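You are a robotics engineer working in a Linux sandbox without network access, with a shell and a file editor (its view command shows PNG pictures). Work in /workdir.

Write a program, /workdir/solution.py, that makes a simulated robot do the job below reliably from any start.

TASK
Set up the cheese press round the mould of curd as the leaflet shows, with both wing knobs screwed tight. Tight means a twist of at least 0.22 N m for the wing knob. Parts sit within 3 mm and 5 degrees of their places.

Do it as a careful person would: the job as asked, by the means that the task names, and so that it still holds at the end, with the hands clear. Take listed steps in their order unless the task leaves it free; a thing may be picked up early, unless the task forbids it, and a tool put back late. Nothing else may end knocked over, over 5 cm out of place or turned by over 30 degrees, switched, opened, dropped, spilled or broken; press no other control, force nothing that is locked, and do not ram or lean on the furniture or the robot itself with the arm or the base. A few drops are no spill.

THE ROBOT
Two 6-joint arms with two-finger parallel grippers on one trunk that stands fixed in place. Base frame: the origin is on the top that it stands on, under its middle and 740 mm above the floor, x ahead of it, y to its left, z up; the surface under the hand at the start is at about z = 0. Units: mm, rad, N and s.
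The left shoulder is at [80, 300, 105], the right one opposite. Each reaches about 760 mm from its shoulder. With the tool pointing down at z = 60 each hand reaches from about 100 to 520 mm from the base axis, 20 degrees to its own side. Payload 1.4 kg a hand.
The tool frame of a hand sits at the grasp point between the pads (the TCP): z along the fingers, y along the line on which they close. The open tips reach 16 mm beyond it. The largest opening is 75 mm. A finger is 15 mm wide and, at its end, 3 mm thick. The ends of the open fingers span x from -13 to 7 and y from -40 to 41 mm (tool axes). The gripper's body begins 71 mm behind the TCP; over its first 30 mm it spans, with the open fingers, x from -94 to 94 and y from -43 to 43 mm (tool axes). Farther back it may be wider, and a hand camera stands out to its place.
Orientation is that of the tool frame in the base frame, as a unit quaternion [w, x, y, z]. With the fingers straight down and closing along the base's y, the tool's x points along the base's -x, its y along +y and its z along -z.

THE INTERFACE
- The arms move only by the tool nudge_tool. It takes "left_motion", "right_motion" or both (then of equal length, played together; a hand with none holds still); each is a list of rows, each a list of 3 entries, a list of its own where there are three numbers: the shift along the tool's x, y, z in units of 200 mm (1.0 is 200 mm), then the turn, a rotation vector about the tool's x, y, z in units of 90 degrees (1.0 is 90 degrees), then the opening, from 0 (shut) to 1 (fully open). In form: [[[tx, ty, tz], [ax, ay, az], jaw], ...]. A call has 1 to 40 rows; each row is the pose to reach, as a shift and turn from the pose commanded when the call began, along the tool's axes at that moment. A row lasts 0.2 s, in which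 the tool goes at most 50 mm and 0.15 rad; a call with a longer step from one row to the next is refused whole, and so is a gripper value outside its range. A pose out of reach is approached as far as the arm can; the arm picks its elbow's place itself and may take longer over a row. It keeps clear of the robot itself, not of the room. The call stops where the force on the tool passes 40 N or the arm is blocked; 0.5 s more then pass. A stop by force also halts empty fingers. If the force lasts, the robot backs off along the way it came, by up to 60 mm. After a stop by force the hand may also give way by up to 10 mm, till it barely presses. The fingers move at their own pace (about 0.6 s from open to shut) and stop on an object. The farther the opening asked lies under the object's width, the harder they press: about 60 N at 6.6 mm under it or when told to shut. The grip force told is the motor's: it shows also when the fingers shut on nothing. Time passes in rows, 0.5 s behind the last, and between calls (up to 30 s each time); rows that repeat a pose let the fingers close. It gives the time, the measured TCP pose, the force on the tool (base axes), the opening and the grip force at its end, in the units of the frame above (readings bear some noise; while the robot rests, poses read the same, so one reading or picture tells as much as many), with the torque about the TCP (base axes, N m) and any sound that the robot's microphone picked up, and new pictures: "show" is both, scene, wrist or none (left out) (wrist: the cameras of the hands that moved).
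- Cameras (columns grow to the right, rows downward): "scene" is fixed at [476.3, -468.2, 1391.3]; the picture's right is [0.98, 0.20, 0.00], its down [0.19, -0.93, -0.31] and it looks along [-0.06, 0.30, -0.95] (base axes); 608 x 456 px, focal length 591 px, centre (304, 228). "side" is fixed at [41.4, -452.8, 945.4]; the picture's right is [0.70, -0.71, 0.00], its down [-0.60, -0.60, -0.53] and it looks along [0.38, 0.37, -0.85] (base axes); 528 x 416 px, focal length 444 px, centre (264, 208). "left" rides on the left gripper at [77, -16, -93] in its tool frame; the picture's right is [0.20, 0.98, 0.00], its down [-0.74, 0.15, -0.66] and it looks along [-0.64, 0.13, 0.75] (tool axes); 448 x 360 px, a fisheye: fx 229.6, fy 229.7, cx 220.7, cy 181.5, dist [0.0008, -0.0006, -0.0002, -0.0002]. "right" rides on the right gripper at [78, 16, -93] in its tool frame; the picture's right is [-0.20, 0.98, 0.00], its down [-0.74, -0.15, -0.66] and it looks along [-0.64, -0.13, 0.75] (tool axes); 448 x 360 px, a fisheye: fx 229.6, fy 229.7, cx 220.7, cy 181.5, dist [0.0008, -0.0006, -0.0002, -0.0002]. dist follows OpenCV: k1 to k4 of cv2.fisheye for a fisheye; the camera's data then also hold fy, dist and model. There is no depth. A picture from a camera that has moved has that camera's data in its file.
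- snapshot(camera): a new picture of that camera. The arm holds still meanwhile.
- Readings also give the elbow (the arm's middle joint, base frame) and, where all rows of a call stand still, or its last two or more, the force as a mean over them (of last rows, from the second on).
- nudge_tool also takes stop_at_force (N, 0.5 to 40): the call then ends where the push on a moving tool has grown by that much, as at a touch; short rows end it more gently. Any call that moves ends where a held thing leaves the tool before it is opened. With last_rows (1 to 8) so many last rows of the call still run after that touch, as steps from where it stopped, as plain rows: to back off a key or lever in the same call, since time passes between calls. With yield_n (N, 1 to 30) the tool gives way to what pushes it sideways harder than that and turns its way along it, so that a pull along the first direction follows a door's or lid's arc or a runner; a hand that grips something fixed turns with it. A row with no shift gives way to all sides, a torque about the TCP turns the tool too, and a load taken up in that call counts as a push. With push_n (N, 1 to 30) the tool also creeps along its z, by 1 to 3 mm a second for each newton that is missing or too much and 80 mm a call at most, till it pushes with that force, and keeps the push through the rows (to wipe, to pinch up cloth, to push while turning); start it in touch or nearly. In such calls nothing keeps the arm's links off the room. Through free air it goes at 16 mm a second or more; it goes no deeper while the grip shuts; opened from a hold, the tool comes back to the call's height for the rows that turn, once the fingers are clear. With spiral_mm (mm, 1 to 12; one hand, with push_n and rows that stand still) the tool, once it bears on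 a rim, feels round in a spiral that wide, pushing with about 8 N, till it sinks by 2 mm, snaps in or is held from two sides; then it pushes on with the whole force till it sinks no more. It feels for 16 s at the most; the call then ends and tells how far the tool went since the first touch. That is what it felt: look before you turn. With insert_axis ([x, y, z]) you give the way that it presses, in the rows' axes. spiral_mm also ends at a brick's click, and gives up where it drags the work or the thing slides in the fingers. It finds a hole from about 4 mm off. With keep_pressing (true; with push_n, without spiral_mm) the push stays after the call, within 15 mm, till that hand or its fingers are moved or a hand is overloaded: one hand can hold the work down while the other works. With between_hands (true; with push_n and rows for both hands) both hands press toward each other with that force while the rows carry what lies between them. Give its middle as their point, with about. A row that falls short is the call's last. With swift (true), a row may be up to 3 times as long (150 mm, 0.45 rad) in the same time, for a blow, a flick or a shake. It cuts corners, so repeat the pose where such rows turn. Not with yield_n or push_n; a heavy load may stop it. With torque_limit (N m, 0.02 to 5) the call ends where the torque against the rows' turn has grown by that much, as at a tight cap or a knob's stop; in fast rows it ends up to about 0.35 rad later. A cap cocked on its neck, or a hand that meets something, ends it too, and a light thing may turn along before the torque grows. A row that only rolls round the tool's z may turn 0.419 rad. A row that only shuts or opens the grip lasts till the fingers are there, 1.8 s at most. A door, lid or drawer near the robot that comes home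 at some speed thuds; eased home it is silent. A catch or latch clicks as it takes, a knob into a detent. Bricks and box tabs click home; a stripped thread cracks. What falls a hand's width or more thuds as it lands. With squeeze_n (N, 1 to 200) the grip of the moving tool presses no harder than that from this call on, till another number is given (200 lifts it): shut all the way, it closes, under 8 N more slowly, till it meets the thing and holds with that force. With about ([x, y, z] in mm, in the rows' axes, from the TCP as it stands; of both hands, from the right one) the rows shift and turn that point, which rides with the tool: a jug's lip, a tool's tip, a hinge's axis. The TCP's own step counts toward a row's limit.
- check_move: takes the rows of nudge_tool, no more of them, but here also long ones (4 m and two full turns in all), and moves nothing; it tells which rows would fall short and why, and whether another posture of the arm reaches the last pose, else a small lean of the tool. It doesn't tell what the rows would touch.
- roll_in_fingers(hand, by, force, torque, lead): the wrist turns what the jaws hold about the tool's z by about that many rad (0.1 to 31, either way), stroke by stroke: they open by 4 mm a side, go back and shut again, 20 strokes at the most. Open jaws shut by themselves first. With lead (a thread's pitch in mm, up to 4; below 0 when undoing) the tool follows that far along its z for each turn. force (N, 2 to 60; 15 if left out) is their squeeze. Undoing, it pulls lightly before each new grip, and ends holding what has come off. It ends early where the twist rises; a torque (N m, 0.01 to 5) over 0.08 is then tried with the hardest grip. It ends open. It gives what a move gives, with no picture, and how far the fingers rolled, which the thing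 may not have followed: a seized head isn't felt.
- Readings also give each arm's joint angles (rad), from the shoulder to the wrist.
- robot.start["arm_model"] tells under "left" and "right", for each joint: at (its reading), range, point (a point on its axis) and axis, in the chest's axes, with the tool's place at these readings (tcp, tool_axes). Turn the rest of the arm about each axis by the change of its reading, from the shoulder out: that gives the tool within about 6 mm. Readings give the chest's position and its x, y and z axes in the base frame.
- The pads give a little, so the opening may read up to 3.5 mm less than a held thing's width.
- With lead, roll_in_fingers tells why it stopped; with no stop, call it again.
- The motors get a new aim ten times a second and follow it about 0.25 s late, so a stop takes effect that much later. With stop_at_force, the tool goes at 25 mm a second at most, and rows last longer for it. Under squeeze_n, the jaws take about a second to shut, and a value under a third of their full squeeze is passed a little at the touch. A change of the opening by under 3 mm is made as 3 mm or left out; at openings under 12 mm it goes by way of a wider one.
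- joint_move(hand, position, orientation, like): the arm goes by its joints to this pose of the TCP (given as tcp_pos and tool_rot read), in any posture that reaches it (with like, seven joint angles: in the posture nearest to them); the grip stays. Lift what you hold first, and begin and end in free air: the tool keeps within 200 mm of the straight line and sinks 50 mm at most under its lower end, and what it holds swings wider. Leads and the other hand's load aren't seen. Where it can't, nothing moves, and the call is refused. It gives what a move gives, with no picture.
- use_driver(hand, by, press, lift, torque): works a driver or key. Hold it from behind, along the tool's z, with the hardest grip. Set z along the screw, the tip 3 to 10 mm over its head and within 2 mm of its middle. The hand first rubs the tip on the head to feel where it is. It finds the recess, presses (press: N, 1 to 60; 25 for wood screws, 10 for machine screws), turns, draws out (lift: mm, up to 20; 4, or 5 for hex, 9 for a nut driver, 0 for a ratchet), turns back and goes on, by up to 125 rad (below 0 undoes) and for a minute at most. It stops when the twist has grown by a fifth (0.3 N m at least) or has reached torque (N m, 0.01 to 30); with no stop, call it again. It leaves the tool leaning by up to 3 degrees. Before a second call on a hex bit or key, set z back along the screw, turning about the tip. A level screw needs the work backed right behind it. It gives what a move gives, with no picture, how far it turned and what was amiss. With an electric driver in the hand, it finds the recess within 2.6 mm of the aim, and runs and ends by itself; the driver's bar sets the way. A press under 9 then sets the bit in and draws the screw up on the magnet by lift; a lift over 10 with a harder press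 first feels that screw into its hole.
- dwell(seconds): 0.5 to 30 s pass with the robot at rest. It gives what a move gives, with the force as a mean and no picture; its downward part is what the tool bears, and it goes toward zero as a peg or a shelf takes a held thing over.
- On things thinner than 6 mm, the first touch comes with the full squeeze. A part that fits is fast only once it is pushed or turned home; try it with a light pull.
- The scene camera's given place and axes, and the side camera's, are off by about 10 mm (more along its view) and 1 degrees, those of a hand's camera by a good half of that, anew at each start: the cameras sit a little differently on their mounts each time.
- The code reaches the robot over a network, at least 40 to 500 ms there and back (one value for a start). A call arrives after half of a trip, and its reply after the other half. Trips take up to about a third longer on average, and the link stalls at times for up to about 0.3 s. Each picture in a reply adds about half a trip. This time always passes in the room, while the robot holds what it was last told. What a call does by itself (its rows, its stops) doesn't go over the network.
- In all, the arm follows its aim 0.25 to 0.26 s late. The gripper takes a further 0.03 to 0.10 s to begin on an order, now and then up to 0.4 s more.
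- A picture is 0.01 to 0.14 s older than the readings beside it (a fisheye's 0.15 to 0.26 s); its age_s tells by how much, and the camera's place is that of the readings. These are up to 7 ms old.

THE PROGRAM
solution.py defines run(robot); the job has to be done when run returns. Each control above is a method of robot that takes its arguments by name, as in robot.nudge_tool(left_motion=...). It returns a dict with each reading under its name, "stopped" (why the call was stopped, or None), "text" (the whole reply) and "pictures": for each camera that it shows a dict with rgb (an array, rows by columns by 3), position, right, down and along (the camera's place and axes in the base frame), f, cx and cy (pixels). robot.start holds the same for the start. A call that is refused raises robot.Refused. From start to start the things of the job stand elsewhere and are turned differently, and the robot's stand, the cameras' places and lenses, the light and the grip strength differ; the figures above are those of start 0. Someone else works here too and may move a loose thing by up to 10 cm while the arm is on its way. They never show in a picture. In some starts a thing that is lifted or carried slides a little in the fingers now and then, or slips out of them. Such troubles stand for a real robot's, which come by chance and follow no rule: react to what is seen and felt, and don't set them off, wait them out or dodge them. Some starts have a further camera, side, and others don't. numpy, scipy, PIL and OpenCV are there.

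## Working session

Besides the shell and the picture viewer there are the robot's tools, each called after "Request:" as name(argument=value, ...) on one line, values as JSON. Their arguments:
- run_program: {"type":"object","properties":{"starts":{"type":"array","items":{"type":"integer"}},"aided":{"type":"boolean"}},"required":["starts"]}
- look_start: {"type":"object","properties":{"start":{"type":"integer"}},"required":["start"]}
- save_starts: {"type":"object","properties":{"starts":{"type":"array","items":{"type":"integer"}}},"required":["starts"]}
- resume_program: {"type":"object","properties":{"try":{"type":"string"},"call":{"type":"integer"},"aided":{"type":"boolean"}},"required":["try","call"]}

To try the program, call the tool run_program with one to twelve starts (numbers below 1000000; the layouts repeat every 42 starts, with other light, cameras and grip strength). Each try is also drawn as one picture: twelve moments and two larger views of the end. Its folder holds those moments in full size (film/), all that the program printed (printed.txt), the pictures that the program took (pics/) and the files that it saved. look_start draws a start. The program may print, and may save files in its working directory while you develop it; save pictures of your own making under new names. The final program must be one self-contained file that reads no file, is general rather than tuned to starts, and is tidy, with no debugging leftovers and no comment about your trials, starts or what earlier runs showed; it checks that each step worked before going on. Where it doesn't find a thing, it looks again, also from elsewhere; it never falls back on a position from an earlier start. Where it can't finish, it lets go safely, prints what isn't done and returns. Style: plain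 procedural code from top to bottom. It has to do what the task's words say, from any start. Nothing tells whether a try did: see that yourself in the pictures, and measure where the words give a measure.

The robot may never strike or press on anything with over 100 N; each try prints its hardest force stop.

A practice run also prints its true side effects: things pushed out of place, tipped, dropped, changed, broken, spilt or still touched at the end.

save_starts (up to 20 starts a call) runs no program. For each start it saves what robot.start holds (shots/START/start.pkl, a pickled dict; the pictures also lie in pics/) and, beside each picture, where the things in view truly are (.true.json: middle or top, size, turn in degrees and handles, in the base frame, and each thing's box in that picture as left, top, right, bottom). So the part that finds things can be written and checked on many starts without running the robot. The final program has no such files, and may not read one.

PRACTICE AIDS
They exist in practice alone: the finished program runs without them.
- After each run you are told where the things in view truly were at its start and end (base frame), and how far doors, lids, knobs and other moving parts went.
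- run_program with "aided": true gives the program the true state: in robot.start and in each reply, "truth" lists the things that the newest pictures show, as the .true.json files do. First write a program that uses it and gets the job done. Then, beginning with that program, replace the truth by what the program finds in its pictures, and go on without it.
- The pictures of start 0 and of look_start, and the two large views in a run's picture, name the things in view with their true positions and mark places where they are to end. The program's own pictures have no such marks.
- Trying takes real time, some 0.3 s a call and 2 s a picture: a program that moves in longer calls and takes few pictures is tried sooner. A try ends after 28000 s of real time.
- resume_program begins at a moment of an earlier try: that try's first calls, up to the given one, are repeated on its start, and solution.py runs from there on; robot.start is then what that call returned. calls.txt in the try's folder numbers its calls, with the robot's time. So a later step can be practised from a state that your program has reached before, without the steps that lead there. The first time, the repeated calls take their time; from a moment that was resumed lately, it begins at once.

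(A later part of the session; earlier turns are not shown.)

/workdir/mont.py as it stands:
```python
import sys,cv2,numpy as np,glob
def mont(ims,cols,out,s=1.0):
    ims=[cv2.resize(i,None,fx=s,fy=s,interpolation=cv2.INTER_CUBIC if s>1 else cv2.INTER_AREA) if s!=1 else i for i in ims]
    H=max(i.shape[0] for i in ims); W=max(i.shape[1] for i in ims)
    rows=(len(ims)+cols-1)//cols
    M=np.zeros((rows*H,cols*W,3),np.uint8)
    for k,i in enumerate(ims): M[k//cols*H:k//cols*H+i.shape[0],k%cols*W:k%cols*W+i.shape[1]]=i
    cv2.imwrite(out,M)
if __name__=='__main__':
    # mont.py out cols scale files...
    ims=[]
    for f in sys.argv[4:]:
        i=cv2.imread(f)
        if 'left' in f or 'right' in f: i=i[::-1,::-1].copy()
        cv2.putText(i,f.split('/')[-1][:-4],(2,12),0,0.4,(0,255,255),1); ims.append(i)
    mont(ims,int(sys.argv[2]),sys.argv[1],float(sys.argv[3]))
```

Request:
run_program(starts=[3,5,12,16], aided=true)

```text
start 3: the program ran to its end; ended at 969 s after 579 calls; force stops 0; side effects: none; picture: runs/044_start3/film.png
truly, at the start (base frame, mm): cheese press base middle [517.0, -42.0, 112.0], turned 7.0 degrees; whey dish middle [167.0, 131.0, 11.0], turned -93.0 degrees; curd mould middle [352.0, -280.0, 36.0], turned -84.0 degrees; follower disc middle [469.0, -282.0, 23.0], turned -174.0 degrees; pusher block middle [429.0, -467.0, 13.0], turned 146.0 degrees; wooden pressing bar middle [227.0, -108.0, 24.0], turned -83.0 degrees; gauge pin middle [532.0, 113.0, 53.0], turned -83.0 degrees; press spring middle [473.0, 408.0, 19.0], turned -85.0 degrees; press spring middle [556.0, 338.0, 19.0], turned -11.0 degrees; metal cross bar middle [293.0, -100.0, 19.0], turned -83.0 degrees; nylon washer middle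 [459.0, 256.0, 23.0], turned -83.0 degrees; nylon washer middle [465.0, 206.0, 23.0], turned -83.0 degrees; wing knob middle [131.0, -180.0, 10.0], turned 9.0 degrees; wing knob middle [273.0, -409.0, 10.0], turned -22.0 degrees; peg board middle [496.0, 185.0, 18.0], turned -83.0 degrees; bar rest middle [260.0, -104.0, 7.0], turned -83.0 degrees
truly, at the end (base frame, mm): cheese press base middle [492.0, -62.0, 112.0], turned 27.0 degrees; whey dish middle [486.0, -55.0, 41.0], turned -152.0 degrees; curd mould middle [489.0, -63.0, 70.0], turned -72.0 degrees; follower disc middle [490.0, -62.0, 101.0], turned -58.0 degrees; pusher block middle [491.0, -62.0, 128.0], turned -111.0 degrees; wooden pressing bar middle [492.0, -63.0, 150.0], turned 27.0 degrees; gauge pin middle [533.0, 113.0, 53.0], turned -83.0 degrees; press spring middle [409.0, -105.0, 179.0], turned -171.0 degrees; metal cross bar middle [492.0, -63.0, 203.0], turned -153.0 degrees; nylon washer middle [407.0, -105.0, 210.0], turned -161.0 degrees; nylon washer middle [577.0, -18.0, 210.0], turned -146.0 degrees; wing knob middle [131.0, -180.0, 10.0], turned 9.0 degrees; wing knob middle [273.0, -409.0, 10.0], turned -22.0 degrees
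fit follower: the follower isn't where it was
fit wooden_bar: the fingers didn't close on the wooden_bar
fit wooden_bar: there is no way to take the wooden_bar
fit knob 1: there is no way to take the knob 1
fit knob 1: there is no way to take the knob 1
fit knob 1: there is no way to take the knob 1
fit knob 1: there is no way to take the knob 1
fit knob 1: there is no way to take the knob 1
fit knob 1: there is no way to take the knob 1
fit knob 1: there is no way to take the knob 1
fit knob 1: there is no way to take the knob 1
Not done: fit knob 1, fit knob 2, tighten knob 2, tighten knob 1, tighten knob 2, fit pin

start 5: the program ran to its end; ended at 1403 s after 529 calls; force stops 0; side effects: none; picture: runs/044_start5/film.png
truly, at the start (base frame, mm): cheese press base middle [394.0, 92.0, 112.0], turned -87.0 degrees; whey dish middle [225.0, 300.0, 11.0], turned -94.0 degrees; curd mould middle [291.0, -304.0, 36.0], turned -18.0 degrees; follower disc middle [306.0, -148.0, 23.0], turned -172.0 degrees; pusher block middle [426.0, -206.0, 13.0], turned -47.0 degrees; wooden pressing bar middle [139.0, 2.0, 16.0], turned 90.0 degrees; gauge pin middle [486.0, 291.0, 53.0], turned -87.0 degrees; press spring middle [326.0, 485.0, 19.0], turned 36.0 degrees; press spring middle [200.0, 437.0, 19.0], turned -175.0 degrees; metal cross bar middle [245.0, 69.0, 19.0], turned -92.0 degrees; nylon washer middle [424.0, 438.0, 23.0], turned -87.0 degrees; nylon washer middle [426.0, 388.0, 23.0], turned -87.0 degrees; wing knob middle [133.0, -150.0, 10.0], turned 17.0 degrees; wing knob middle [40.0, -149.0, 10.0], turned 95.0 degrees; peg board middle [455.0, 364.0, 18.0], turned -87.0 degrees; leaflet middle [606.0, -221.0, 133.0],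 turned -90.0 degrees
truly, at the end (base frame, mm): cheese press base middle [394.0, 92.0, 112.0], turned -87.0 degrees; whey dish middle [388.0, 92.0, 41.0], turned -87.0 degrees; curd mould middle [396.0, 93.0, 70.0], turned 89.0 degrees; follower disc middle [396.0, 93.0, 102.0], turned -139.0 degrees; pusher block middle [397.0, 93.0, 128.0], turned 0.0 degrees; wooden pressing bar middle [139.0, 2.0, 16.0], turned 90.0 degrees; gauge pin middle [486.0, 291.0, 53.0], turned -87.0 degrees; press spring middle [326.0, 485.0, 19.0], turned 36.0 degrees; press spring middle [200.0, 437.0, 19.0], turned -175.0 degrees; metal cross bar middle [245.0, 69.0, 19.0], turned -92.0 degrees; nylon washer middle [424.0, 438.0, 23.0], turned -87.0 degrees; nylon washer middle [426.0, 388.0, 23.0], turned -87.0 degrees; wing knob middle [133.0, -150.0, 10.0], turned 17.0 degrees; wing knob middle [40.0, -149.0, 10.0], turned 95.0 degrees; peg board middle [455.0, 364.0, 18.0], turned -87.0 degrees
fit wooden_bar: the wooden_bar isn't found
fit wooden_bar: the wooden_bar isn't found
fit wooden_bar: the wooden_bar isn't found
fit wooden_bar: the wooden_bar isn't found
fit wooden_bar: the wooden_bar isn't found
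fit wooden_bar: there is no way to take the wooden_bar
fit wooden_bar: there is no way to take the wooden_bar
fit wooden_bar: there is no way to take the wooden_bar
Not done: fit wooden_bar, fit spring 1, fit spring 2, fit metal_bar, fit washer 1, fit washer 2, fit knob 1, fit knob 2, tighten knob 2, tighten knob 1, tighten knob 2, fit pin

start 12: the program ran to its end; ended at 830 s after 532 calls; force stops 0; side effects: none; picture: runs/044_start12/film.png
truly, at the start (base frame, mm): cheese press base middle [486.0, 205.0, 112.0], turned -2.0 degrees; whey dish middle [220.0, 426.0, 11.0], turned 129.0 degrees; curd mould middle [230.0, -63.0, 36.0], turned 139.0 degrees; follower disc middle [427.0, -197.0, 23.0], turned -91.0 degrees; pusher block middle [318.0, -194.0, 13.0], turned -5.0 degrees; wooden pressing bar middle [204.0, 165.0, 24.0], turned -69.0 degrees; gauge pin middle [504.0, 356.0, 53.0], turned -86.0 degrees; press spring middle [289.0, 576.0, 19.0], turned -178.0 degrees; press spring middle [341.0, 405.0, 19.0], turned 13.0 degrees; metal cross bar middle [296.0, 150.0, 19.0], turned -77.0 degrees; nylon washer middle [439.0, 502.0, 23.0], turned -86.0 degrees; nylon washer middle [442.0, 453.0, 23.0], turned -86.0 degrees; wing knob middle [240.0, -226.0, 10.0], turned -21.0 degrees; wing knob middle [498.0, 54.0, 10.0], turned -100.0 degrees; peg board middle [471.0, 429.0, 18.0], turned -86.0 degrees; bar rest middle [264.0, 142.0, 7.0], turned -77.0 degrees
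truly, at the end (base frame, mm): cheese press base middle [471.0, 189.0, 112.0], turned -23.0 degrees; whey dish middle [474.0, 195.0, 41.0], turned 156.0 degrees; curd mould middle [470.0, 189.0, 70.0], turned -162.0 degrees; follower disc middle [470.0, 189.0, 101.0], turned -10.0 degrees; pusher block middle [471.0, 189.0, 128.0], turned 91.0 degrees; wooden pressing bar middle [470.0, 189.0, 150.0], turned -23.0 degrees; gauge pin middle [504.0, 356.0, 53.0], turned -86.0 degrees; press spring middle [383.0, 226.0, 179.0], turned 130.0 degrees; metal cross bar middle [471.0, 189.0, 203.0], turned -23.0 degrees; nylon washer middle [382.0, 227.0, 210.0], turned -133.0 degrees; nylon washer middle [559.0, 152.0, 210.0], turned -78.0 degrees; wing knob middle [240.0, -226.0, 10.0], turned -21.0 degrees; wing knob middle [279.0, -148.0, 12.0], turned 70.0 degrees; peg board middle [471.0, 429.0, 18.0], turned -86.0 degrees; bar rest middle [265.0, 142.0, 7.0], turned -77.0 degrees
fit knob 1: the knob 1 isn't seen on its rod
fit knob 1: the knob 1 isn't seen in its seat
fit knob 1: there is no way to take the knob 1
fit knob 1: there is no way to take the knob 1
fit knob 1: there is no way to take the knob 1
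fit knob 1: there is no way to take the knob 1
fit knob 1: there is no way to take the knob 1
fit knob 1: there is no way to take the knob 1
Not done: fit knob 1, fit knob 2, tighten knob 2, tighten knob 1, tighten knob 2, fit pin

start 16: the program ran to its end; ended at 836 s after 447 calls; force stops 0; side effects: none; picture: runs/044_start16/film.png
truly, at the start (base frame, mm): cheese press base middle [542.0, 155.0, 112.0], turned 7.0 degrees; whey dish middle [305.0, 508.0, 11.0], turned 178.0 degrees; curd mould middle [267.0, -76.0, 36.0], turned 150.0 degrees; follower disc middle [194.0, -231.0, 23.0], turned 79.0 degrees; pusher block middle [436.0, -253.0, 13.0], turned -8.0 degrees; wooden pressing bar middle [150.0, 148.0, 10.0], turned 83.0 degrees; gauge pin middle [499.0, 353.0, 53.0], turned -100.0 degrees; press spring middle [505.0, 281.0, 19.0], turned -19.0 degrees; press spring middle [561.0, 385.0, 10.0], turned -103.0 degrees; metal cross bar middle [309.0, 179.0, 19.0], turned -103.0 degrees; nylon washer middle [470.0, 510.0, 23.0], turned -100.0 degrees; nylon washer middle [461.0, 461.0, 23.0], turned -100.0 degrees; wing knob middle [154.0, -41.0, 10.0], turned 98.0 degrees; wing knob middle [473.0, -169.0, 10.0], turned -3.0 degrees; leaflet middle [643.0, -181.0, 133.0], turned -85.0 degrees; peg board middle [484.0, 431.0, 18.0], turned -100.0 degrees
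truly, at the end (base frame, mm): cheese press base middle [506.0, 151.0, 112.0], turned 28.0 degrees; whey dish middle [504.0, 157.0, 41.0], turned -153.0 degrees; curd mould middle [507.0, 150.0, 70.0], turned -125.0 degrees; follower disc middle [507.0, 149.0, 101.0], turned 119.0 degrees; pusher block middle [507.0, 149.0, 128.0], turned 44.0 degrees; wooden pressing bar middle [506.0, 151.0, 150.0], turned 28.0 degrees; gauge pin middle [499.0, 353.0, 53.0], turned -100.0 degrees; press spring middle [591.0, 195.0, 179.0], turned -51.0 degrees; press spring middle [422.0, 107.0, 179.0], turned 110.0 degrees; metal cross bar middle [309.0, 179.0, 19.0], turned -103.0 degrees; nylon washer middle [470.0, 510.0, 23.0], turned -100.0 degrees; nylon washer middle [461.0, 461.0, 23.0], turned -100.0 degrees; wing knob middle [154.0, -41.0, 10.0], turned 98.0 degrees; wing knob middle [473.0, -169.0, 10.0], turned -3.0 degrees; bar rest middle [277.0, 186.0, 7.0], turned -103.0 degrees; peg board middle [484.0, 431.0, 18.0], turned -100.0 degrees
fit mould: stopped in row 6 (left hand): the held thing left the tool; the commanded pose is now the measured one
fit metal_bar: there is no way to take the metal_bar
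fit metal_bar: there is no way to take the metal_bar
fit metal_bar: there is no way to take the metal_bar
fit metal_bar: there is no way to take the metal_bar
fit metal_bar: there is no way to take the metal_bar
fit metal_bar: there is no way to take the metal_bar
fit metal_bar: there is no way to take the metal_bar
fit metal_bar: there is no way to take the metal_bar
Not done: fit metal_bar, fit washer 1, fit washer 2, fit knob 1, fit knob 2, tighten knob 2, tighten knob 1, tighten knob 2, fit pin
```

```bash
cd /workdir; cat lg; ./lg runs/044_start3 | cut -c1-220 | head -330
```

```text
#!/bin/bash
# lg RUN [from-pattern] : compact log
sed -n "/${2:-.}/,\$p" runs/$1/log.txt | cut -d' ' -f1,3- | tr -s ' ' | sed 's/\.0\b//g' | cut -c1-${W:-170}sed: can't read runs/runs/044_start3/log.txt: No such file or directory
```

```bash
cd /workdir && cat src/i_grasp.py
```

```text
# ---------------------------------------------------------------- grasps

WEIGHT = dict(dish=1.0, mould=3.0, follower=0.8, block=0.4, wooden_bar=0.9, metal_bar=1.6, spring=0.2, washer=0.0, knob=0.15, pin=0.1)
LIFT = dict(pin=40.0)
SPREAD = 18.0


def grasp(point, depth, tilt, width, turn=0, roll=0, cost=0.0):
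    """The tool's pose on a part, with angles in degrees: the pads' middle line meets the point `depth` from the tips."""
    R = rz(turn * DEG) @ rx(roll * DEG) @ ry(-tilt * DEG) @ DOWN
    return Record(T=pose(R, np.array(point, float) - R @ [-0.42 * depth, 0, 16 - 0.9 * depth]), width=width,
                  cost=cost + 0.3 * (abs(tilt * DEG) - 0.3) ** 2)


def bar_grasps(width, height, reach):
    """Grasps of a bar by its edges, deep or shallow, and by its faces."""
    places, tilts = range(-60, 61, 12), [*range(-30, 30, 15), *range(28, 80, 6)]
    return ([grasp((x, 0, z), depth, t, width, cost=(x / reach) ** 2 + extra) for x in places for t in tilts
             for z, depth, extra in ((max(height - 5.5, 5), 7.5, 0), (height - 2.5, 6, 1))]
            + [grasp((x, side * (width / 2 - 9), height / 2), 10, t, height, 0, -90 * side, (x / 90) ** 2)
               for x in places for t in range(-30, 46, 15) for side in (1, -1)])


STEEP, SLANTED = (-15, 0, 10, 20, 28, 35, 42, 48), (0, 10, 20, 28, 35, 42, 46, 50, 54, 60, 66, 72, 80, 90, 105, 120)
GRASPS = dict(
    dish=[grasp(rz(a * DEG) @ (3 * np.tan((t - 20) * DEG), side * 58, 17), 5, t, 3, a) for t in STEEP for side in (1, -1)
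          for a in range(0, 360, 15) if abs(wrap(a - 90 * (1 + side), 360)) > 40],
    mould=[grasp((8 * np.tan((t - 20) * DEG), side * 43, 63), 8, t, 4.5) for t in STEEP for side in (1, -1)],
    follower=[grasp((0, 0, z), 8, t, 42.5, cost=0.05 * (z - 28)) for t in STEEP + (54,) for z in (28, 32)],
    block=[grasp((0, 0, 16), 8, t, 56) for t in STEEP + (54,)],
    wooden_bar=bar_grasps(32, HEIGHT["wooden_bar"], 45),
    metal_bar=bar_grasps(29, HEIGHT["metal_bar"], 35),
    spring=[grasp((0, 0, 25), depth, t, 21, cost=0.06 * (9 - depth)) for t in SLANTED for depth in (9, 5)] + [grasp((0, 0, 19), 8, 17, 38, 0, 90, 0.5)],
    washer=[grasp((0, 0, 2.3), 5, t, 26.5) for t in SLANTED[:12]],
    knob=[grasp((0, 0, 17), depth, t, 48, 90, cost=0.08 * (8 - depth)) for t in SLANTED + (-75, -90, -105, -120) for depth in (8, 4.5)],
    pin=[grasp((0, 0, 76), 7, t, 17) for t in SLANTED],
)
for dish_grasp in GRASPS["dish"]:
    sight_line = SPOUT.middle - apply(dish_grasp.T, np.array([77.0, 0, -93]))
    dish_grasp.cost += 1.5 * unit(sight_line)[0] ** 2 + 0.5 * (apply(inv(dish_grasp.T), SPOUT.middle)[0] < -25)
SYMMETRY = dict(dish=turns(1), mould=turns(24), follower=turns(24), block=turns(24), wooden_bar=turns(2), metal_bar=turns(2),
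                spring=np.concatenate([turns(24), shift(0, 0, HEIGHT["spring"]) @ pose(rx(np.pi)) @ turns(24)]), washer=turns(24),
                knob=turns(2), pin=turns(24))


def opening_for(width):
    return min(width + (SPREAD if width > 4 else 14), 75)


def strain(hand, tools, widths, spread, ignore=(), extra=(), bold=False):
    """A cost for each series of tool poses (shape n, k, 4, 4) by how near it comes to things and to the joints' ends."""
    qs = joints_for(hand, tools)
    room = joint_room(qs).min(1)
    within = (room > (0.0 if bold else 0.05)) & (tools[:, 0, 2, 3] > 5)
    tight = 0.1 / np.maximum(room, 0.03)
    cost = np.where(within, tight + 0.5 * tight ** 3 + 0.12 * ((qs[:, 0, 4] - np.pi / 2) ** 2 + qs[:, 0, 5] ** 2), np.inf)
    for T in arms[hand].mishaps:
        cost += 3 * np.exp(-(norm(tools[:, 0, :3, 3] - T[:3, 3]) / 60) ** 2 - ((tools[:, 0, :3, :3] - T[:3, :3]) ** 2).sum((1, 2)) / 0.25)
    for width in set(widths):
        good = np.flatnonzero(within & (widths == width))
        if len(good):
            balls = wary_balls(hand, opening_for(width) + spread)
            near = clearance(hand, qs[good].reshape(-1, 6), balls, ignore, extra, False, 12).reshape(len(good), -1).min(1)
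            cost[good] += np.where(near > (-2 if bold else 1), 3 / np.maximum(near, 1) + 3 * np.maximum(1 - near, 0), np.inf)
    return cost


def pick_costs(hand, name, where, bold=False):
    """For each grasp of a part that lies at `where`: the cost of taking it so, and the best of the part's symmetries."""
    kind = frames[name].kind
    grasps, symmetry = GRASPS[kind], SYMMETRY[kind]
    at = (where @ symmetry[None] @ np.array([g.T for g in grasps])[:, None]).reshape(-1, 4, 4)
    widths = np.repeat([g.width for g in grasps], len(symmetry))
    costs = 6 * at[:, 2, 1] ** 2 * (kind in ROUND)
    good = (costs < 1) & (at[:, 2, 2] < 0.2) & (joint_room(joints_for(hand, shift(0, 0, LIFT.get(kind, 30)) @ at)) > 0.04)
    if kind == "spring":
        good &= np.tile((where @ symmetry)[:, 2, 2] > -0.5, len(grasps))
    tools = np.stack([at[good] @ shift(0, 0, -back) for back in (0, 22, 60)], 1)
    costs[good] += strain(hand, tools, widths[good], 0, [name], [(kind, where)], bold)
    costs = np.where(good, costs, np.inf).reshape(len(grasps), -1)
    return costs.min(1), costs.argmin(1)


def place_costs(hand, name, seat, held_at, widths, bold=False):
    """For each tool pose on the part: the cost of putting the part in its seat so, the best way round, and the drop."""
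    parts = np.array([seat_pose(seat, way) for way in seat.ways])
    at, widths = (parts[None] @ held_at[:, None]).reshape(-1, 4, 4), np.repeat(widths, len(parts))
    rise = seat.entry() - seat.height()
    costs = strain(hand, np.stack([shift(0, 0, rise + up) @ at for up in (0, 20)], 1), widths, -10, [name], bold=bold)
    costs += np.tile(seat.way_costs, len(held_at))
    drops, lowest = np.zeros(len(at)), np.full(len(at), np.inf)
    for drop in seat.drops:
        todo = np.flatnonzero(np.isfinite(costs) & (lowest > 0.8 + 0.05 * drop))
        low = shift(0, 0, drop) @ at[todo]
        tools = np.stack([low, shift(0, 0, (rise - drop) / 2) @ low, low @ shift(0, 0, -20), low @ shift(0, 0, -45)], 1)
        cost = strain(hand, tools, widths[todo], -6, [name], bold=bold) + 0.05 * drop
        better = todo[cost < lowest[todo]]
        lowest[better], drops[better] = cost[cost < lowest[todo]], drop
    costs, drops = (costs + lowest).reshape(len(held_at), -1) / 2, drops.reshape(len(held_at), -1)
    return costs.min(1), costs.argmin(1), drops[np.arange(len(held_at)), costs.argmin(1)]


def free_spots(name):
    """Places on the top, the handiest first, where a part could be set down clear of everything."""
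    grid = np.array([(x, y, 5.0) for x in range(170, 480, 25) for y in range(-450, 451, 25)])
    room = np.min([solid_distance(solid, grid) for solid in FIXTURES], 0)
    for other in set(things()) - {name}:
        for solid in MODELS[frames[other].kind].solids:
            room = np.minimum(room, np.min([solid_distance(solid, apply(inv(world(other)), grid + UP * z)) for z in (0, 12)], 0))
    room -= MODELS[frames[name].kind].radius
    cost = np.where(room > 20, norm(grid[:, :2] - (250, 0)) / 300 - np.minimum(room, 90) / 60, np.inf)
    spots = []
    while np.isfinite(cost.min()) and len(spots) < 7:
        spots.append(grid[cost.argmin(), :2])
        cost[norm(grid[:, :2] - spots[-1]) < 90] = np.inf
    return spots


def stopovers(name):
    """Batches of poses in which a part may be set down to be taken anew: first high on the press, then on the top."""
    kind = frames[name].kind
    support = dict(wooden_bar="block", spring="wooden_bar", metal_bar="wooden_bar").get(kind)
    if support:
        top = apply(world(support), MODELS[support].middle * [1, 1, 2])
        angles = [0] if kind == "spring" else np.array([25, 40, 55, 125, 140, 155]) * DEG
        yield [pose(rz(heading(world("base")[:3, 0]) + a), top) for a in angles]
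    for spot in free_spots(name):
        yield [shift(*spot, 0) @ turn @ rest for rest in RESTING[kind] for turn in turns(1 if kind in ROUND and rest[2, 2] > 0.9 else 8)
               if kind != "pin" or rest[2, 2] < 0.9]


def plan_grasp(name):
    """Chooses the hand and the grasp that take a part where it is."""
    kind, plans = kind_of(name), []
    for hand in SIDE:
        costs, symmetries = pick_costs(hand, name, world(name), True)
        k = (costs + [g.cost for g in GRASPS[kind]]).argmin()
        plans.append(Record(hand=hand, grasp=GRASPS[kind][k], symmetry=SYMMETRY[kind][symmetries[k]], cost=costs[k]))
    return min(plans, key=lambda plan: plan.cost)


def plan_transfer(name, seat):
    """Chooses the hand and the grasp that take a part to its seat, or else to a spot from where other grasps will."""
    kind, hands = frames[name].kind, list(SIDE)
    grasps = GRASPS[kind]
    own, widths, tools = np.array([g.cost for g in grasps]), np.array([g.width for g in grasps]), np.array([g.T for g in grasps])
    seating = np.concatenate([place_costs(hand, name, seat, tools, widths)[0] + own for hand in hands])
    stops, costs, symmetries = [], [], []
    for count, batch in enumerate(itertools.chain([[world(name)]], stopovers(name))):
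        for where in batch:
            found = [pick_costs(hand, name, where) for hand in hands]
            if count == 0 and min(cost.min() for cost, _ in found) > 12:
                found = [pick_costs(hand, name, where, True) for hand in hands]
            stops.append(where)
            costs.append(np.concatenate([cost for cost, _ in found]))
            symmetries.append(np.concatenate([symmetry for _, symmetry in found]))
        table = np.array(costs)
        onward = np.tile(seating, (len(stops) + 1, 1))
        for _ in range(2):
            to_go = (table + onward.min(0)).min(1)
            onward[1:] = 0.5 * table + np.tile(own, 2) + 2 + to_go[:, None]
            onward[1] = np.inf
        stop, choice = divmod((table[0] + onward).argmin(), len(seating))
        cost = table[0, choice] + onward[stop, choice]
        if cost < 4.5 + 2 * min(count, 1) + 0.7 * count or np.isinf(table[0].min()):
            break
    return Record(hand=hands[choice // len(grasps)], grasp=grasps[choice % len(grasps)], symmetry=SYMMETRY[kind][symmetries[0][choice]],
                  cost=cost, spot=stops[stop - 1] @ SYMMETRY[kind][symmetries[stop - 1][choice]] if stop else None)
```

```bash
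cd /workdir && W=200 ./lg 044_start3 | head -260
```

```text
[1 rest [np.float64(0.32), np.float64(0.48)]
[1 search scene unsure ['base', 'board', 'dish', 'mould', 'follower', 'wooden_bar', 'spring 1', 'spring 2', 'metal_bar', 'washer 1', 'washer 2', 'knob 1', 'pin'] missing ['block', 'knob 2']
[2 search side unsure ['base', 'block', 'wooden_bar', 'washer 1', 'washer 2', 'knob 2'] missing []
[3 search left unsure ['base', 'block', 'wooden_bar', 'knob 2'] missing []
[4 search right unsure ['wooden_bar'] missing []
[7 search scene unsure ['wooden_bar'] missing []
[8 search side unsure ['wooden_bar'] missing []
[10 look 13 right 11 {'wooden_bar': 0.2, 'base': 0.7, 'rest': 0.18}
[10 forgot wooden_bar 0.2 0.53 0.95
[10 search right unsure ['wooden_bar'] missing []
[10 survey {'base': 5, 'board': 5, 'dish': 11, 'mould': 3, 'follower': 3, 'block': 3, 'wooden_bar': 22, 'spring 1': 7, 'spring 2': 8, 'metal_bar': 6, 'washer 1': 6, 'washer 2': 6, 'knob 1': 7, 'knob 2
[10 ===== set_base base checkpoint 10 cpu 21
[10 goal [490.13 -63.96 -5.01] 28
[10 truth base [517, -42, 112] [0, 224] 7 0
[10 mine [519.11 -37.86 -5.01] 6.1 base [519.11 -37.86 -5.01] 6.1
[10 drag left 3.2 [-18.33 -60.75 -0. ] z 94 tilt 68
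[13 look 15 left 7 {'base': 0.6}
[15 look 16 left 7 {'base': 0.61}
[17 gap 7.5
[18 pull 3 [13.21 10.64 -0.63] [-1.4, 10.4, 0.5]
[19 pull 4.5 [12.84 9.93 0.25] [3.7, 8.9, 0.6]
[20 pull 6 [12.34 9.44 0.28] [3.6, 7.5, 1]
[21 LAG [ 3.03 0.11 -0.11 -3.42 -7.03 -0.5 ] clock: 59.2 left_tcp_pos: [406.8, -110.3, 98.9] left_tool_rot: [0.485, 0.469, 0.674, -0.301] left_contact_force: [4.2, 5.4, 0.5] left_torque: [-0.11, 0.26,
[21 pull 7.5 [5.8 2.79 0.41] [4.2, 5.4, 0.5]
[22 LAG [ 3.41 -0.61 -1.2 -1.25 -8.11 -0.31] clock: 60.7 left_tcp_pos: [406.3, -110.7, 99.3] left_tool_rot: [0.485, 0.469, 0.674, -0.301] left_contact_force: [5.3, 5.4, -1.4] left_torque: [-0.17, 0.31
[22 pull 9 [5.31 2.39 0.81] [5.3, 5.4, -1.4]
[25 look 17 left 6 {'metal_bar': 0.23, 'base': 0.68}
[26 look 18 left 6 {'base': 0.64, 'metal_bar': 0.28}
[26 truth base [499, -71, 112] [0, 224] 20 0
[26 mine [500.1 -68.84 -1.64] 19.9 base [500.1 -68.84 -1.64] 19.9
[26 drag left 3.3 [-15.47 17.24 -3.38] z 94 tilt 68
[28 look 19 left 3 {'base': 0.61}
[30 look 20 left 2 {'base': 0.56}
[34 gap 7.5
[35 pull 3 [8.38 4.27 3.34] [7.8, -4.3, -0.7]
[38 look 21 left 3 {'base': 0.61}
[39 look 22 left 3 {'base': 0.6}
[39 truth base [495, -61, 112] [0, 224] 26 0
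[39 mine [496.32 -56.65 -1.29] 26.5 base [496.32 -56.65 -1.29] 26.5
[39 drag left 3.2 [-4.99 -9.64 -4.15] z 94 tilt 68
[41 look 23 left 6 {'base': 0.65, 'metal_bar': 0.28}
[43 look 24 left 6 {'base': 0.64, 'metal_bar': 0.23}
[47 gap 7.5
[48 pull 3 [3.18 6.15 3.3 ] [-0.2, 7.4, 1.7]
[49 pull 4.5 [2.53 4.66 3.39] [-1.5, 11.7, 4.8]
[50 pull 6 [2.05 4.35 3.4 ] [-0.1, 10.3, 3.6]
[51 pull 7.5 [1.68 2.96 3.52] [0.3, 11.2, 5.5]
[52 pull 9 [1.01 2.06 3.43] [3, 10.7, 5.3]
[55 look 25 left 6 {'metal_bar': 0.25, 'base': 0.64}
[56 look 26 left 6 {'base': 0.56, 'metal_bar': 0.26}
[56 truth base [492, -62, 112] [0, 224] 27 0
[56 mine [494.26 -59.75 -1.14] 27.3 base [494.26 -59.75 -1.14] 27.3
[56 truth base [492, -62, 112] [0, 224] 27 0
[56 mine [494.26 -59.75 -1.14] 27.3 base [494.26 -59.75 -1.14] 27.3
[56 ===== fit dish checkpoint 56 cpu 29
[58 look 27 left 8 {'dish': 0.85}
[58 spout [ 0.08 0.06 -23.2 -0. ]
[60 look 28 left 6 {'dish': 0.72}
[60 spout [ 0.69 0.32 -94.5 0.89]
[60 plan dish right cost 1.96 tilt 28 [-8.41 57.79 26.17] None
[64 look 29 right 6 {'dish': 0.69}
[66 look 30 right 6 {'dish': 0.6}
[73 closed dish 1.8 [-2.3 -2.11 -0.72]
[75 look 31 right 6 {'dish': 0.6}
[75 place dish cost 0.68 drop 0
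[77 look 32 right 8 {'dish': 0.62}
[79 look 33 right 8 {'base': 0.59, 'dish': 0.63}
[82 lined up 2.2 [[-0.3, 0.4, 5.5]]
[82 belief - truth [ 0. -1. -5.]
[86 sunk [[0.5, 0.4, -5.6]] [0, 0.8, 0]
[87 look 34 right 8 {'base': 0.64, 'dish': 0.56}
[87 spout [ 0.56 0.54 -0.36 0.74]
[87 true up [[0.4, 0.7, -0.5], [0.3, 0.8, -1.2]]
[91 look 35 right 8 {'base': 0.71, 'dish': 0.62}
[91 spout [0.58 0.54 0.28 0.72]
[91 true up [[2.1, 0.1, 4], [2.2, -0.1, 2.9]]
[95 look 36 right 8 {'base': 0.68, 'dish': 0.59}
[95 spout [ 0.58 0.54 -0.2 0.67]
[95 true up [[0.6, -0.9, 0.2], [0.4, -0.7, -0.3]]
[99 look 37 right 8 {'base': 0.67, 'dish': 0.57}
[99 spout [ 0.58 0.54 -0.03 0.69]
[99 true up [[0.2, -0.8, 1.2], [0.1, -0.6, 1.3]]
[102 seated [0.54 0.08 0.49] [-0.7, -0.2, 4.8]
[106 look 38 right 8 {'dish': 0.68}
[106 placed dish seen [0.68] [ 0.58 0.8 29.81] high -0.2 lean 0.8
[108 look 39 right 5 {'dish': 0.79}
[108 spout [0.54 0.64 0.4 0.21]
[108 spout [0.54 0.64 0.4 0.21]
[110 look 40 right 4 {'dish': 0.74}
[110 spout [0.61 0.6 0.42 0.38]
[110 spout [0.61 0.6 0.42 0.38]
[112 look 41 right 8 {'wooden_bar': 0.23, 'dish': 0.7}
[112 spout [0.72 0.31 0.79 0.3 ]
[112 misfit 0.6 0.2 0.8 0.7
[112 truth base [492, -62, 112] [0, 224] 27 0
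[112 truth dish [488, -54, 41] [30, 51] -152 0
[112 mine [495.27 -59.48 28.79] -152.3 base [494.44 -59.53 -1.21] 26.9
[112 ===== fit mould checkpoint 112 cpu 37
[112 plan mould right cost 1.34 tilt 35 [ -5.66 -43. 68.28] None
[114 look 42 right 9 {'mould': 0.81}
[116 look 43 right 9 {'mould': 0.76}
[119 closed mould 3.9 [ 0.04 -0.05 1.38]
[121 look 44 right 9 {'follower': 0.08, 'mould': 0.76}
[121 place mould cost 0.61 drop 0
[123 look 45 right 7 {'mould': 0.66}
[125 look 46 right 8 {'dish': 0.73, 'mould': 0.67}
[128 lined up 1.8 [[-0.1, 0, 7]]
[128 belief - truth [ 1. 0. -4.]
[131 sunk [[-0.2, 0.8, -4.5]] [1.4, 1.7, -2.4]
[132 look 47 right 8 {'dish': 0.65, 'mould': 0.53}
[132 true up [[0.5, 2, -1]]
[136 seated [-0.72 0.01 -0.15] [0.4, 0.4, 2.8]
[140 look 48 right 8 {'mould': 0.67}
[140 placed mould seen [0.67] [ 0.3 1.44 34.02] high 0.5 lean 0.3
[140 misfit 1 0.5 0.3 0
[140 misfit 1 0.5 0.3 0
[140 truth base [492, -62, 112] [0, 224] 27 0
[140 truth mould [491, -61, 70] [34, 106] -72 0
[140 mine [493.75 -57.34 32.11] 43.2 base [494.03 -58.76 -1.37] 27.4
[140 ===== fit follower checkpoint 140 cpu 40
[140 plan follower right cost 1.42 tilt 42 [-8.39 0. 32.29] None
[142 look 49 right 5 {'follower': 0.04}
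[142 SETBACK the follower isn't where it was
[143 look 50 scene 9 {'base': 0.64, 'wooden_bar': 0.28, 'follower': 0.06}
[144 look 51 side 9 {'base': 0.65, 'follower': 0.04}
[145 look 52 scene 9 {'wooden_bar': 0.29, 'follower': 0.06}
[145 forgot follower 0.06 -0.01 1
[145 search scene unsure ['follower'] missing []
[146 look 54 side 9 {'follower': 0.71}
[146 search side unsure [] missing []
[147 search left unsure [] missing []
[148 look 58 right 5 {'follower': 0.68}
[148 search right unsure [] missing []
[150 look 60 scene 10 {'follower': 0.73}
[150 search scene unsure [] missing []
[151 look 62 side 8 {}
[151 search side unsure [] missing []
[151 plan follower right cost 1.49 tilt 42 [-8.39 0. 32.29] None
[153 look 64 right 3 {'follower': 0.67}
[155 look 65 right 3 {'follower': 0.68}
[160 closed follower 40.3 [-0.07 0.11 -0.57]
[162 look 66 right 2 {'follower': 0.64}
[162 place follower cost 0.79 drop 0
[164 look 67 right 9 {'follower': 0.66}
[166 look 68 right 8 {'mould': 0.66, 'follower': 0.66}
[169 lined up 1.4 [[-1.6, -1.1, 5.2]]
[169 belief - truth [ 1. 2. -3.]
[173 sunk [[1.2, 1, -2.2]] [1.2, 1.3, 0.7]
[174 sunk [[-0.9, -1.4, -10.5]] [3.4, 2.4, -0.2]
[175 down -0 lean 0.3 [4.1, 0.7, 0.4]
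[176 look 69 right 8 {'mould': 0.44, 'follower': 0.7}
[176 true up [[-2.5, 1.6, -1.1]]
[180 seated [ 0.14 0.04 -0.77] [1.3, 1.2, 2.2]
[184 look 70 right 9 {'follower': 0.67}
[184 placed follower seen [0.67] [-1.38 0.36 79.41] high 0.5 lean 0.2
[184 misfit 1.7 0.5 0.2 0
[184 misfit 1.7 0.5 0.2 0
[184 truth base [492, -62, 112] [0, 224] 27 0
[184 truth follower [490, -63, 102] [79, 124] -58 0
[184 mine [492.14 -60.29 78.16] 73.9 base [493.2 -59.93 -0.74] 27.7
[184 ===== fit block checkpoint 184 cpu 47
[184 plan block right cost 1.66 tilt 35 [-7.8 0. 21.28] None
[186 look 71 right 1 {'block': 0.62}
[188 look 72 right 1 {'block': 0.55}
[193 closed block 54.9 [ 0.65 0.44 -0.19]
[195 look 73 right 1 {'block': 0.65}
[195 place block cost 1.37 drop 0
[197 look 74 right 9 {'block': 0.72}
[199 look 75 right 9 {'follower': 0.56, 'block': 0.72}
[202 lined up 2.5 [[-1.6, -0.5, 2.1]]
[202 belief - truth [-1. 2. -9.]
[203 look 76 right 9 {'follower': 0.62, 'block': 0.73}
[205 lined up 2.6 [[0.1, 0.2, 7.1]]
[205 belief - truth [2. 1. 7.]
[206 look 77 right 9 {'follower': 0.57, 'block': 0.72}
[209 lined up 0.9 [[1.2, 0, 7]]
[209 belief - truth [ 2. 1. -1.]
[213 sunk [[0.4, -0.3, -6.8]] [3.8, 1.3, 0.7]
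[214 look 78 right 9 {'follower': 0.45, 'block': 0.79}
[214 true up [[-1.6, -0.3, -1.4]]
[218 seated [1.14 0.4 0.42] [4.6, 0.7, 1]
[222 look 79 right 9 {'block': 0.71}
[222 placed block seen [0.71] [ -1.05 0.82 115.94] high 0.6 lean 0.4
[222 misfit 1 0.6 0.4 0
[222 misfit 1 0.6 0.4 0
[222 truth base [492, -62, 112] [0, 224] 27 0
[222 truth block [491, -63, 128] [115, 141] -111 0
[222 mine [493.01 -60.59 114.53] 74 base [493.82 -60.78 -0.82] 27.5
[222 ===== fit wooden_bar checkpoint 222 cpu 50
[222 plan wooden_bar left cost 13.32 tilt 0 [-14.52 0. 26.3 ] [[ 0. 0. 1.]
 175. 0.]]
[225 look 80 left 9 {'wooden_bar': 0.7}
[227 look 81 left 8 {'wooden_bar': 0.71, 'rest': 0.19}
[235 closed wooden_bar 35.9 [ 0.27 19.09 -4.42]
[237 SETBACK the fingers didn't close on the wooden_bar
[238 look 82 scene 9 {'base': 0.62}
[239 look 83 side 9 {'base': 0.69}
[240 look 84 scene 9 {'wooden_bar': 0.53}
[240 search scene unsure [] missing []
[241 look 86 side 9 {}
[241 search side unsure [] missing []
[242 look 88 left 9 {'wooden_bar': 0.33, 'rest': 0.14}
[242 forgot wooden_bar 0.33 -0.1 0.8
[242 search left unsure [] missing ['wooden_bar']
[243 search right unsure ['wooden_bar'] missing []
[245 look 92 scene 9 {'wooden_bar': 0.37}
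[245 forgot wooden_bar 0.37 0.33 1
[245 search scene unsure ['wooden_bar'] missing []
[246 look 94 side 9 {}
[246 search side unsure ['wooden_bar'] missing []
[248 look 96 right 9 {'wooden_bar': 0.81}
[248 search right unsure [] missing []
[248 plan wooden_bar left cost inf tilt 30 [-58.1 0. 22.29] None
[248 SETBACK there is no way to take the wooden_bar
[249 look 98 scene 9 {'base': 0.63}
[250 look 99 side 9 {'base': 0.62}
[251 look 100 scene 9 {'wooden_bar': 0.65}
[251 search scene unsure ['wooden_bar'] missing []
[252 look 102 side 9 {'wooden_bar': 0.72}
[252 search side unsure ['wooden_bar'] missing []
[253 search left unsure ['wooden_bar'] missing []
[254 look 106 right 9 {'wooden_bar': 0.81}
[254 search right unsure [] missing []
[256 look 108 scene 9 {'wooden_bar': 0.62}
[256 search scene unsure [] missing []
[257 look 110 side 9 {}
[257 search side unsure [] missing []
[257 plan wooden_bar left cost 16.06 tilt 0 [-38.52 0. 26.3 ] [[ 0. 0. 1.]
 175. 0.]]
[259 look 112 left 9 {'wooden_bar': 0.84}
[261 look 113 left 8 {'wooden_bar': 0.75}
[264 closed wooden_bar 32.5 [-0.31 -0.66 -0.66]
[266 look 114 left 8 {'wooden_bar': 0.69}
[268 look 115 left 4 {'wooden_bar': 0.66}
[273 plan wooden_bar right cost 2.79 tilt 46 [-20.84 0. 16.86] None
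[276 look 116 right 9 {'wooden_bar': 0.72}
[278 look 117 right 9 {'wooden_bar': 0.64}
[281 closed wooden_bar 31.2 [-1.08 1.11 0.08]
[283 look 118 right 7 {'wooden_bar': 0.67}
[283 place wooden_bar cost 1.36 drop 25
[285 look 119 right 4 {'wooden_bar': 0.7}
[287 look 120 right 6 {'wooden_bar': 0.71}
[288 lined up 1.9 [[0.2, 0, 5.2], [0.3, -0.2, 5]]
[288 belief - truth [ 1. -0. -5.]
[292 sunk [[-0.3, 0.1, -5.6], [-0.1, -0.3, -5.4]] [2.2, 1.7, 0.8]
[293 down -0.5 lean 0.1 [2.7, 0.8, 0.7]
[294 down -0.8 lean 0.5 [2.9, 1.3, 0.1]
[295 down -0.4 lean 0.2 [2.3, 1.3, 1.2]
[296 down -0.1 lean 0.2 [2.4, 2.5, -0.5]
[297 seated [-0.4 -0.35 24.34] [2.2, 1, 0.6]
[301 look 121 right 9 {'wooden_bar': 0.75}
[301 placed wooden_bar seen [0.75] [ 1.34 -0.77 140.1 ] high -1 lean 0.3
[301 misfit 0 -1 0.3 0
[301 misfit 0 -1 0.3 0
[301 truth base [492, -62, 112] [0, 224] 27 0
[301 truth wooden_bar [492, -63, 150] [141, 160] 27 0
[301 mine [494.61 -59.17 140.06] 27.2 base [492.4 -59.07 -1.07] 26.9
[301 ===== fit spring 1 checkpoint 301 cpu 70
[301 plan spring 1 left cost 4.71 tilt 50 [-10.16 0. 30.78] [[ 0. 0. 1. ]
 -59.17 158.26]]
```

```bash
cd /workdir && W=200 ./lg 044_start3 "fit knob 1" | head -24; cat dev.py; ls runs/044_start3/ck
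```

```text
[510 ===== fit knob 1 checkpoint 510 cpu 85
[510 plan knob 1 left cost inf tilt 0 [-0. -3.36 25.8 ] None
[510 SETBACK there is no way to take the knob 1
[511 look 165 scene 9 {'base': 0.62}
[512 look 166 side 9 {'base': 0.57}
[513 search scene unsure ['knob 1'] missing []
[514 search side unsure ['knob 1'] missing []
[515 search left unsure ['knob 1'] missing []
[516 search right unsure ['knob 1'] missing []
[518 search scene unsure ['knob 1'] missing []
[519 search side unsure ['knob 1'] missing []
[521 search right unsure [] missing []
[521 plan knob 1 left cost inf tilt 0 [-0. -3.36 25.8 ] None
[521 SETBACK there is no way to take the knob 1
[522 look 181 scene 9 {'base': 0.65}
[523 look 182 side 9 {'base': 0.59}
[524 search scene unsure ['knob 1'] missing []
[525 search side unsure ['knob 1'] missing []
[526 search left unsure ['knob 1'] missing []
[527 search right unsure [] missing []
[529 search scene unsure [] missing []
[530 search side unsure [] missing []
[530 plan knob 1 left cost inf tilt 0 [-0. -3.36 25.8 ] None
[530 SETBACK there is no way to take the knob 1
import sys,glob,pickle,json,time,os
sys.path.insert(0,'/workdir')
_files=[f for f in sorted(glob.glob('/workdir/src/[a-z]_*.py'))]
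for _f in _files: exec(compile(open(_f).read(),_f,'exec'))
from mont import mont
np.set_printoptions(precision=2,suppress=True,linewidth=170)
def all_truth(s,extra=()):
    import truth as tr
    out=tr.truth(s%42 if s!=60 else 60)
    for t in extra:
        if not any(o['name']==t['name'] and np.linalg.norm(np.array(o['centre'])-t['centre'])<3 for o in out): out.append(t)
    return out
def clear():
    frames.clear(); arms.clear(); belief.cov=np.zeros((0,0))
def put_truth(things,sig=(0.4,0.2,0.1*DEG,0.4*DEG)):
    names=[]
    for t in things:
        k=KIND[t['name']]
        if k not in MODELS or 3<t['tilt']<60: continue
        n=k if k not in('spring','washer','knob') else f"{k} {1+sum(x.startswith(k) for x in names)}"
        if n in names: continue
        put(n,truth_pose(t),sig,None,k); names.append(n)
    return names
def read_q(r,h):
    w,x,y,z=r[h+'_tool_rot']; T=pose(Rotation.from_quat([x,y,z,w]).as_matrix(),r[h+'_tcp_pos']); return ik(h,T)
def campose(p): 
    U,_,V=np.linalg.svd(np.array([p['right'],p['down'],p['along']]).T); return pose(U@V,p['position'])
DEV.offline=True
def load_look(f):
    d=pickle.load(open(f,'rb')); load_state(d['state']); belief.cov=belief.cov.astype(float)
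    p=dict(d['picture']); p['rgb']=cv2.imdecode(p['rgb'],1); v=make_view(d['camera'],p); v.picture=p
    return v,d
10.pkl
112.pkl
140.pkl
184.pkl
222.pkl
301.pkl
352.pkl
382.pkl
454.pkl
482.pkl
510.pkl
56.pkl
```

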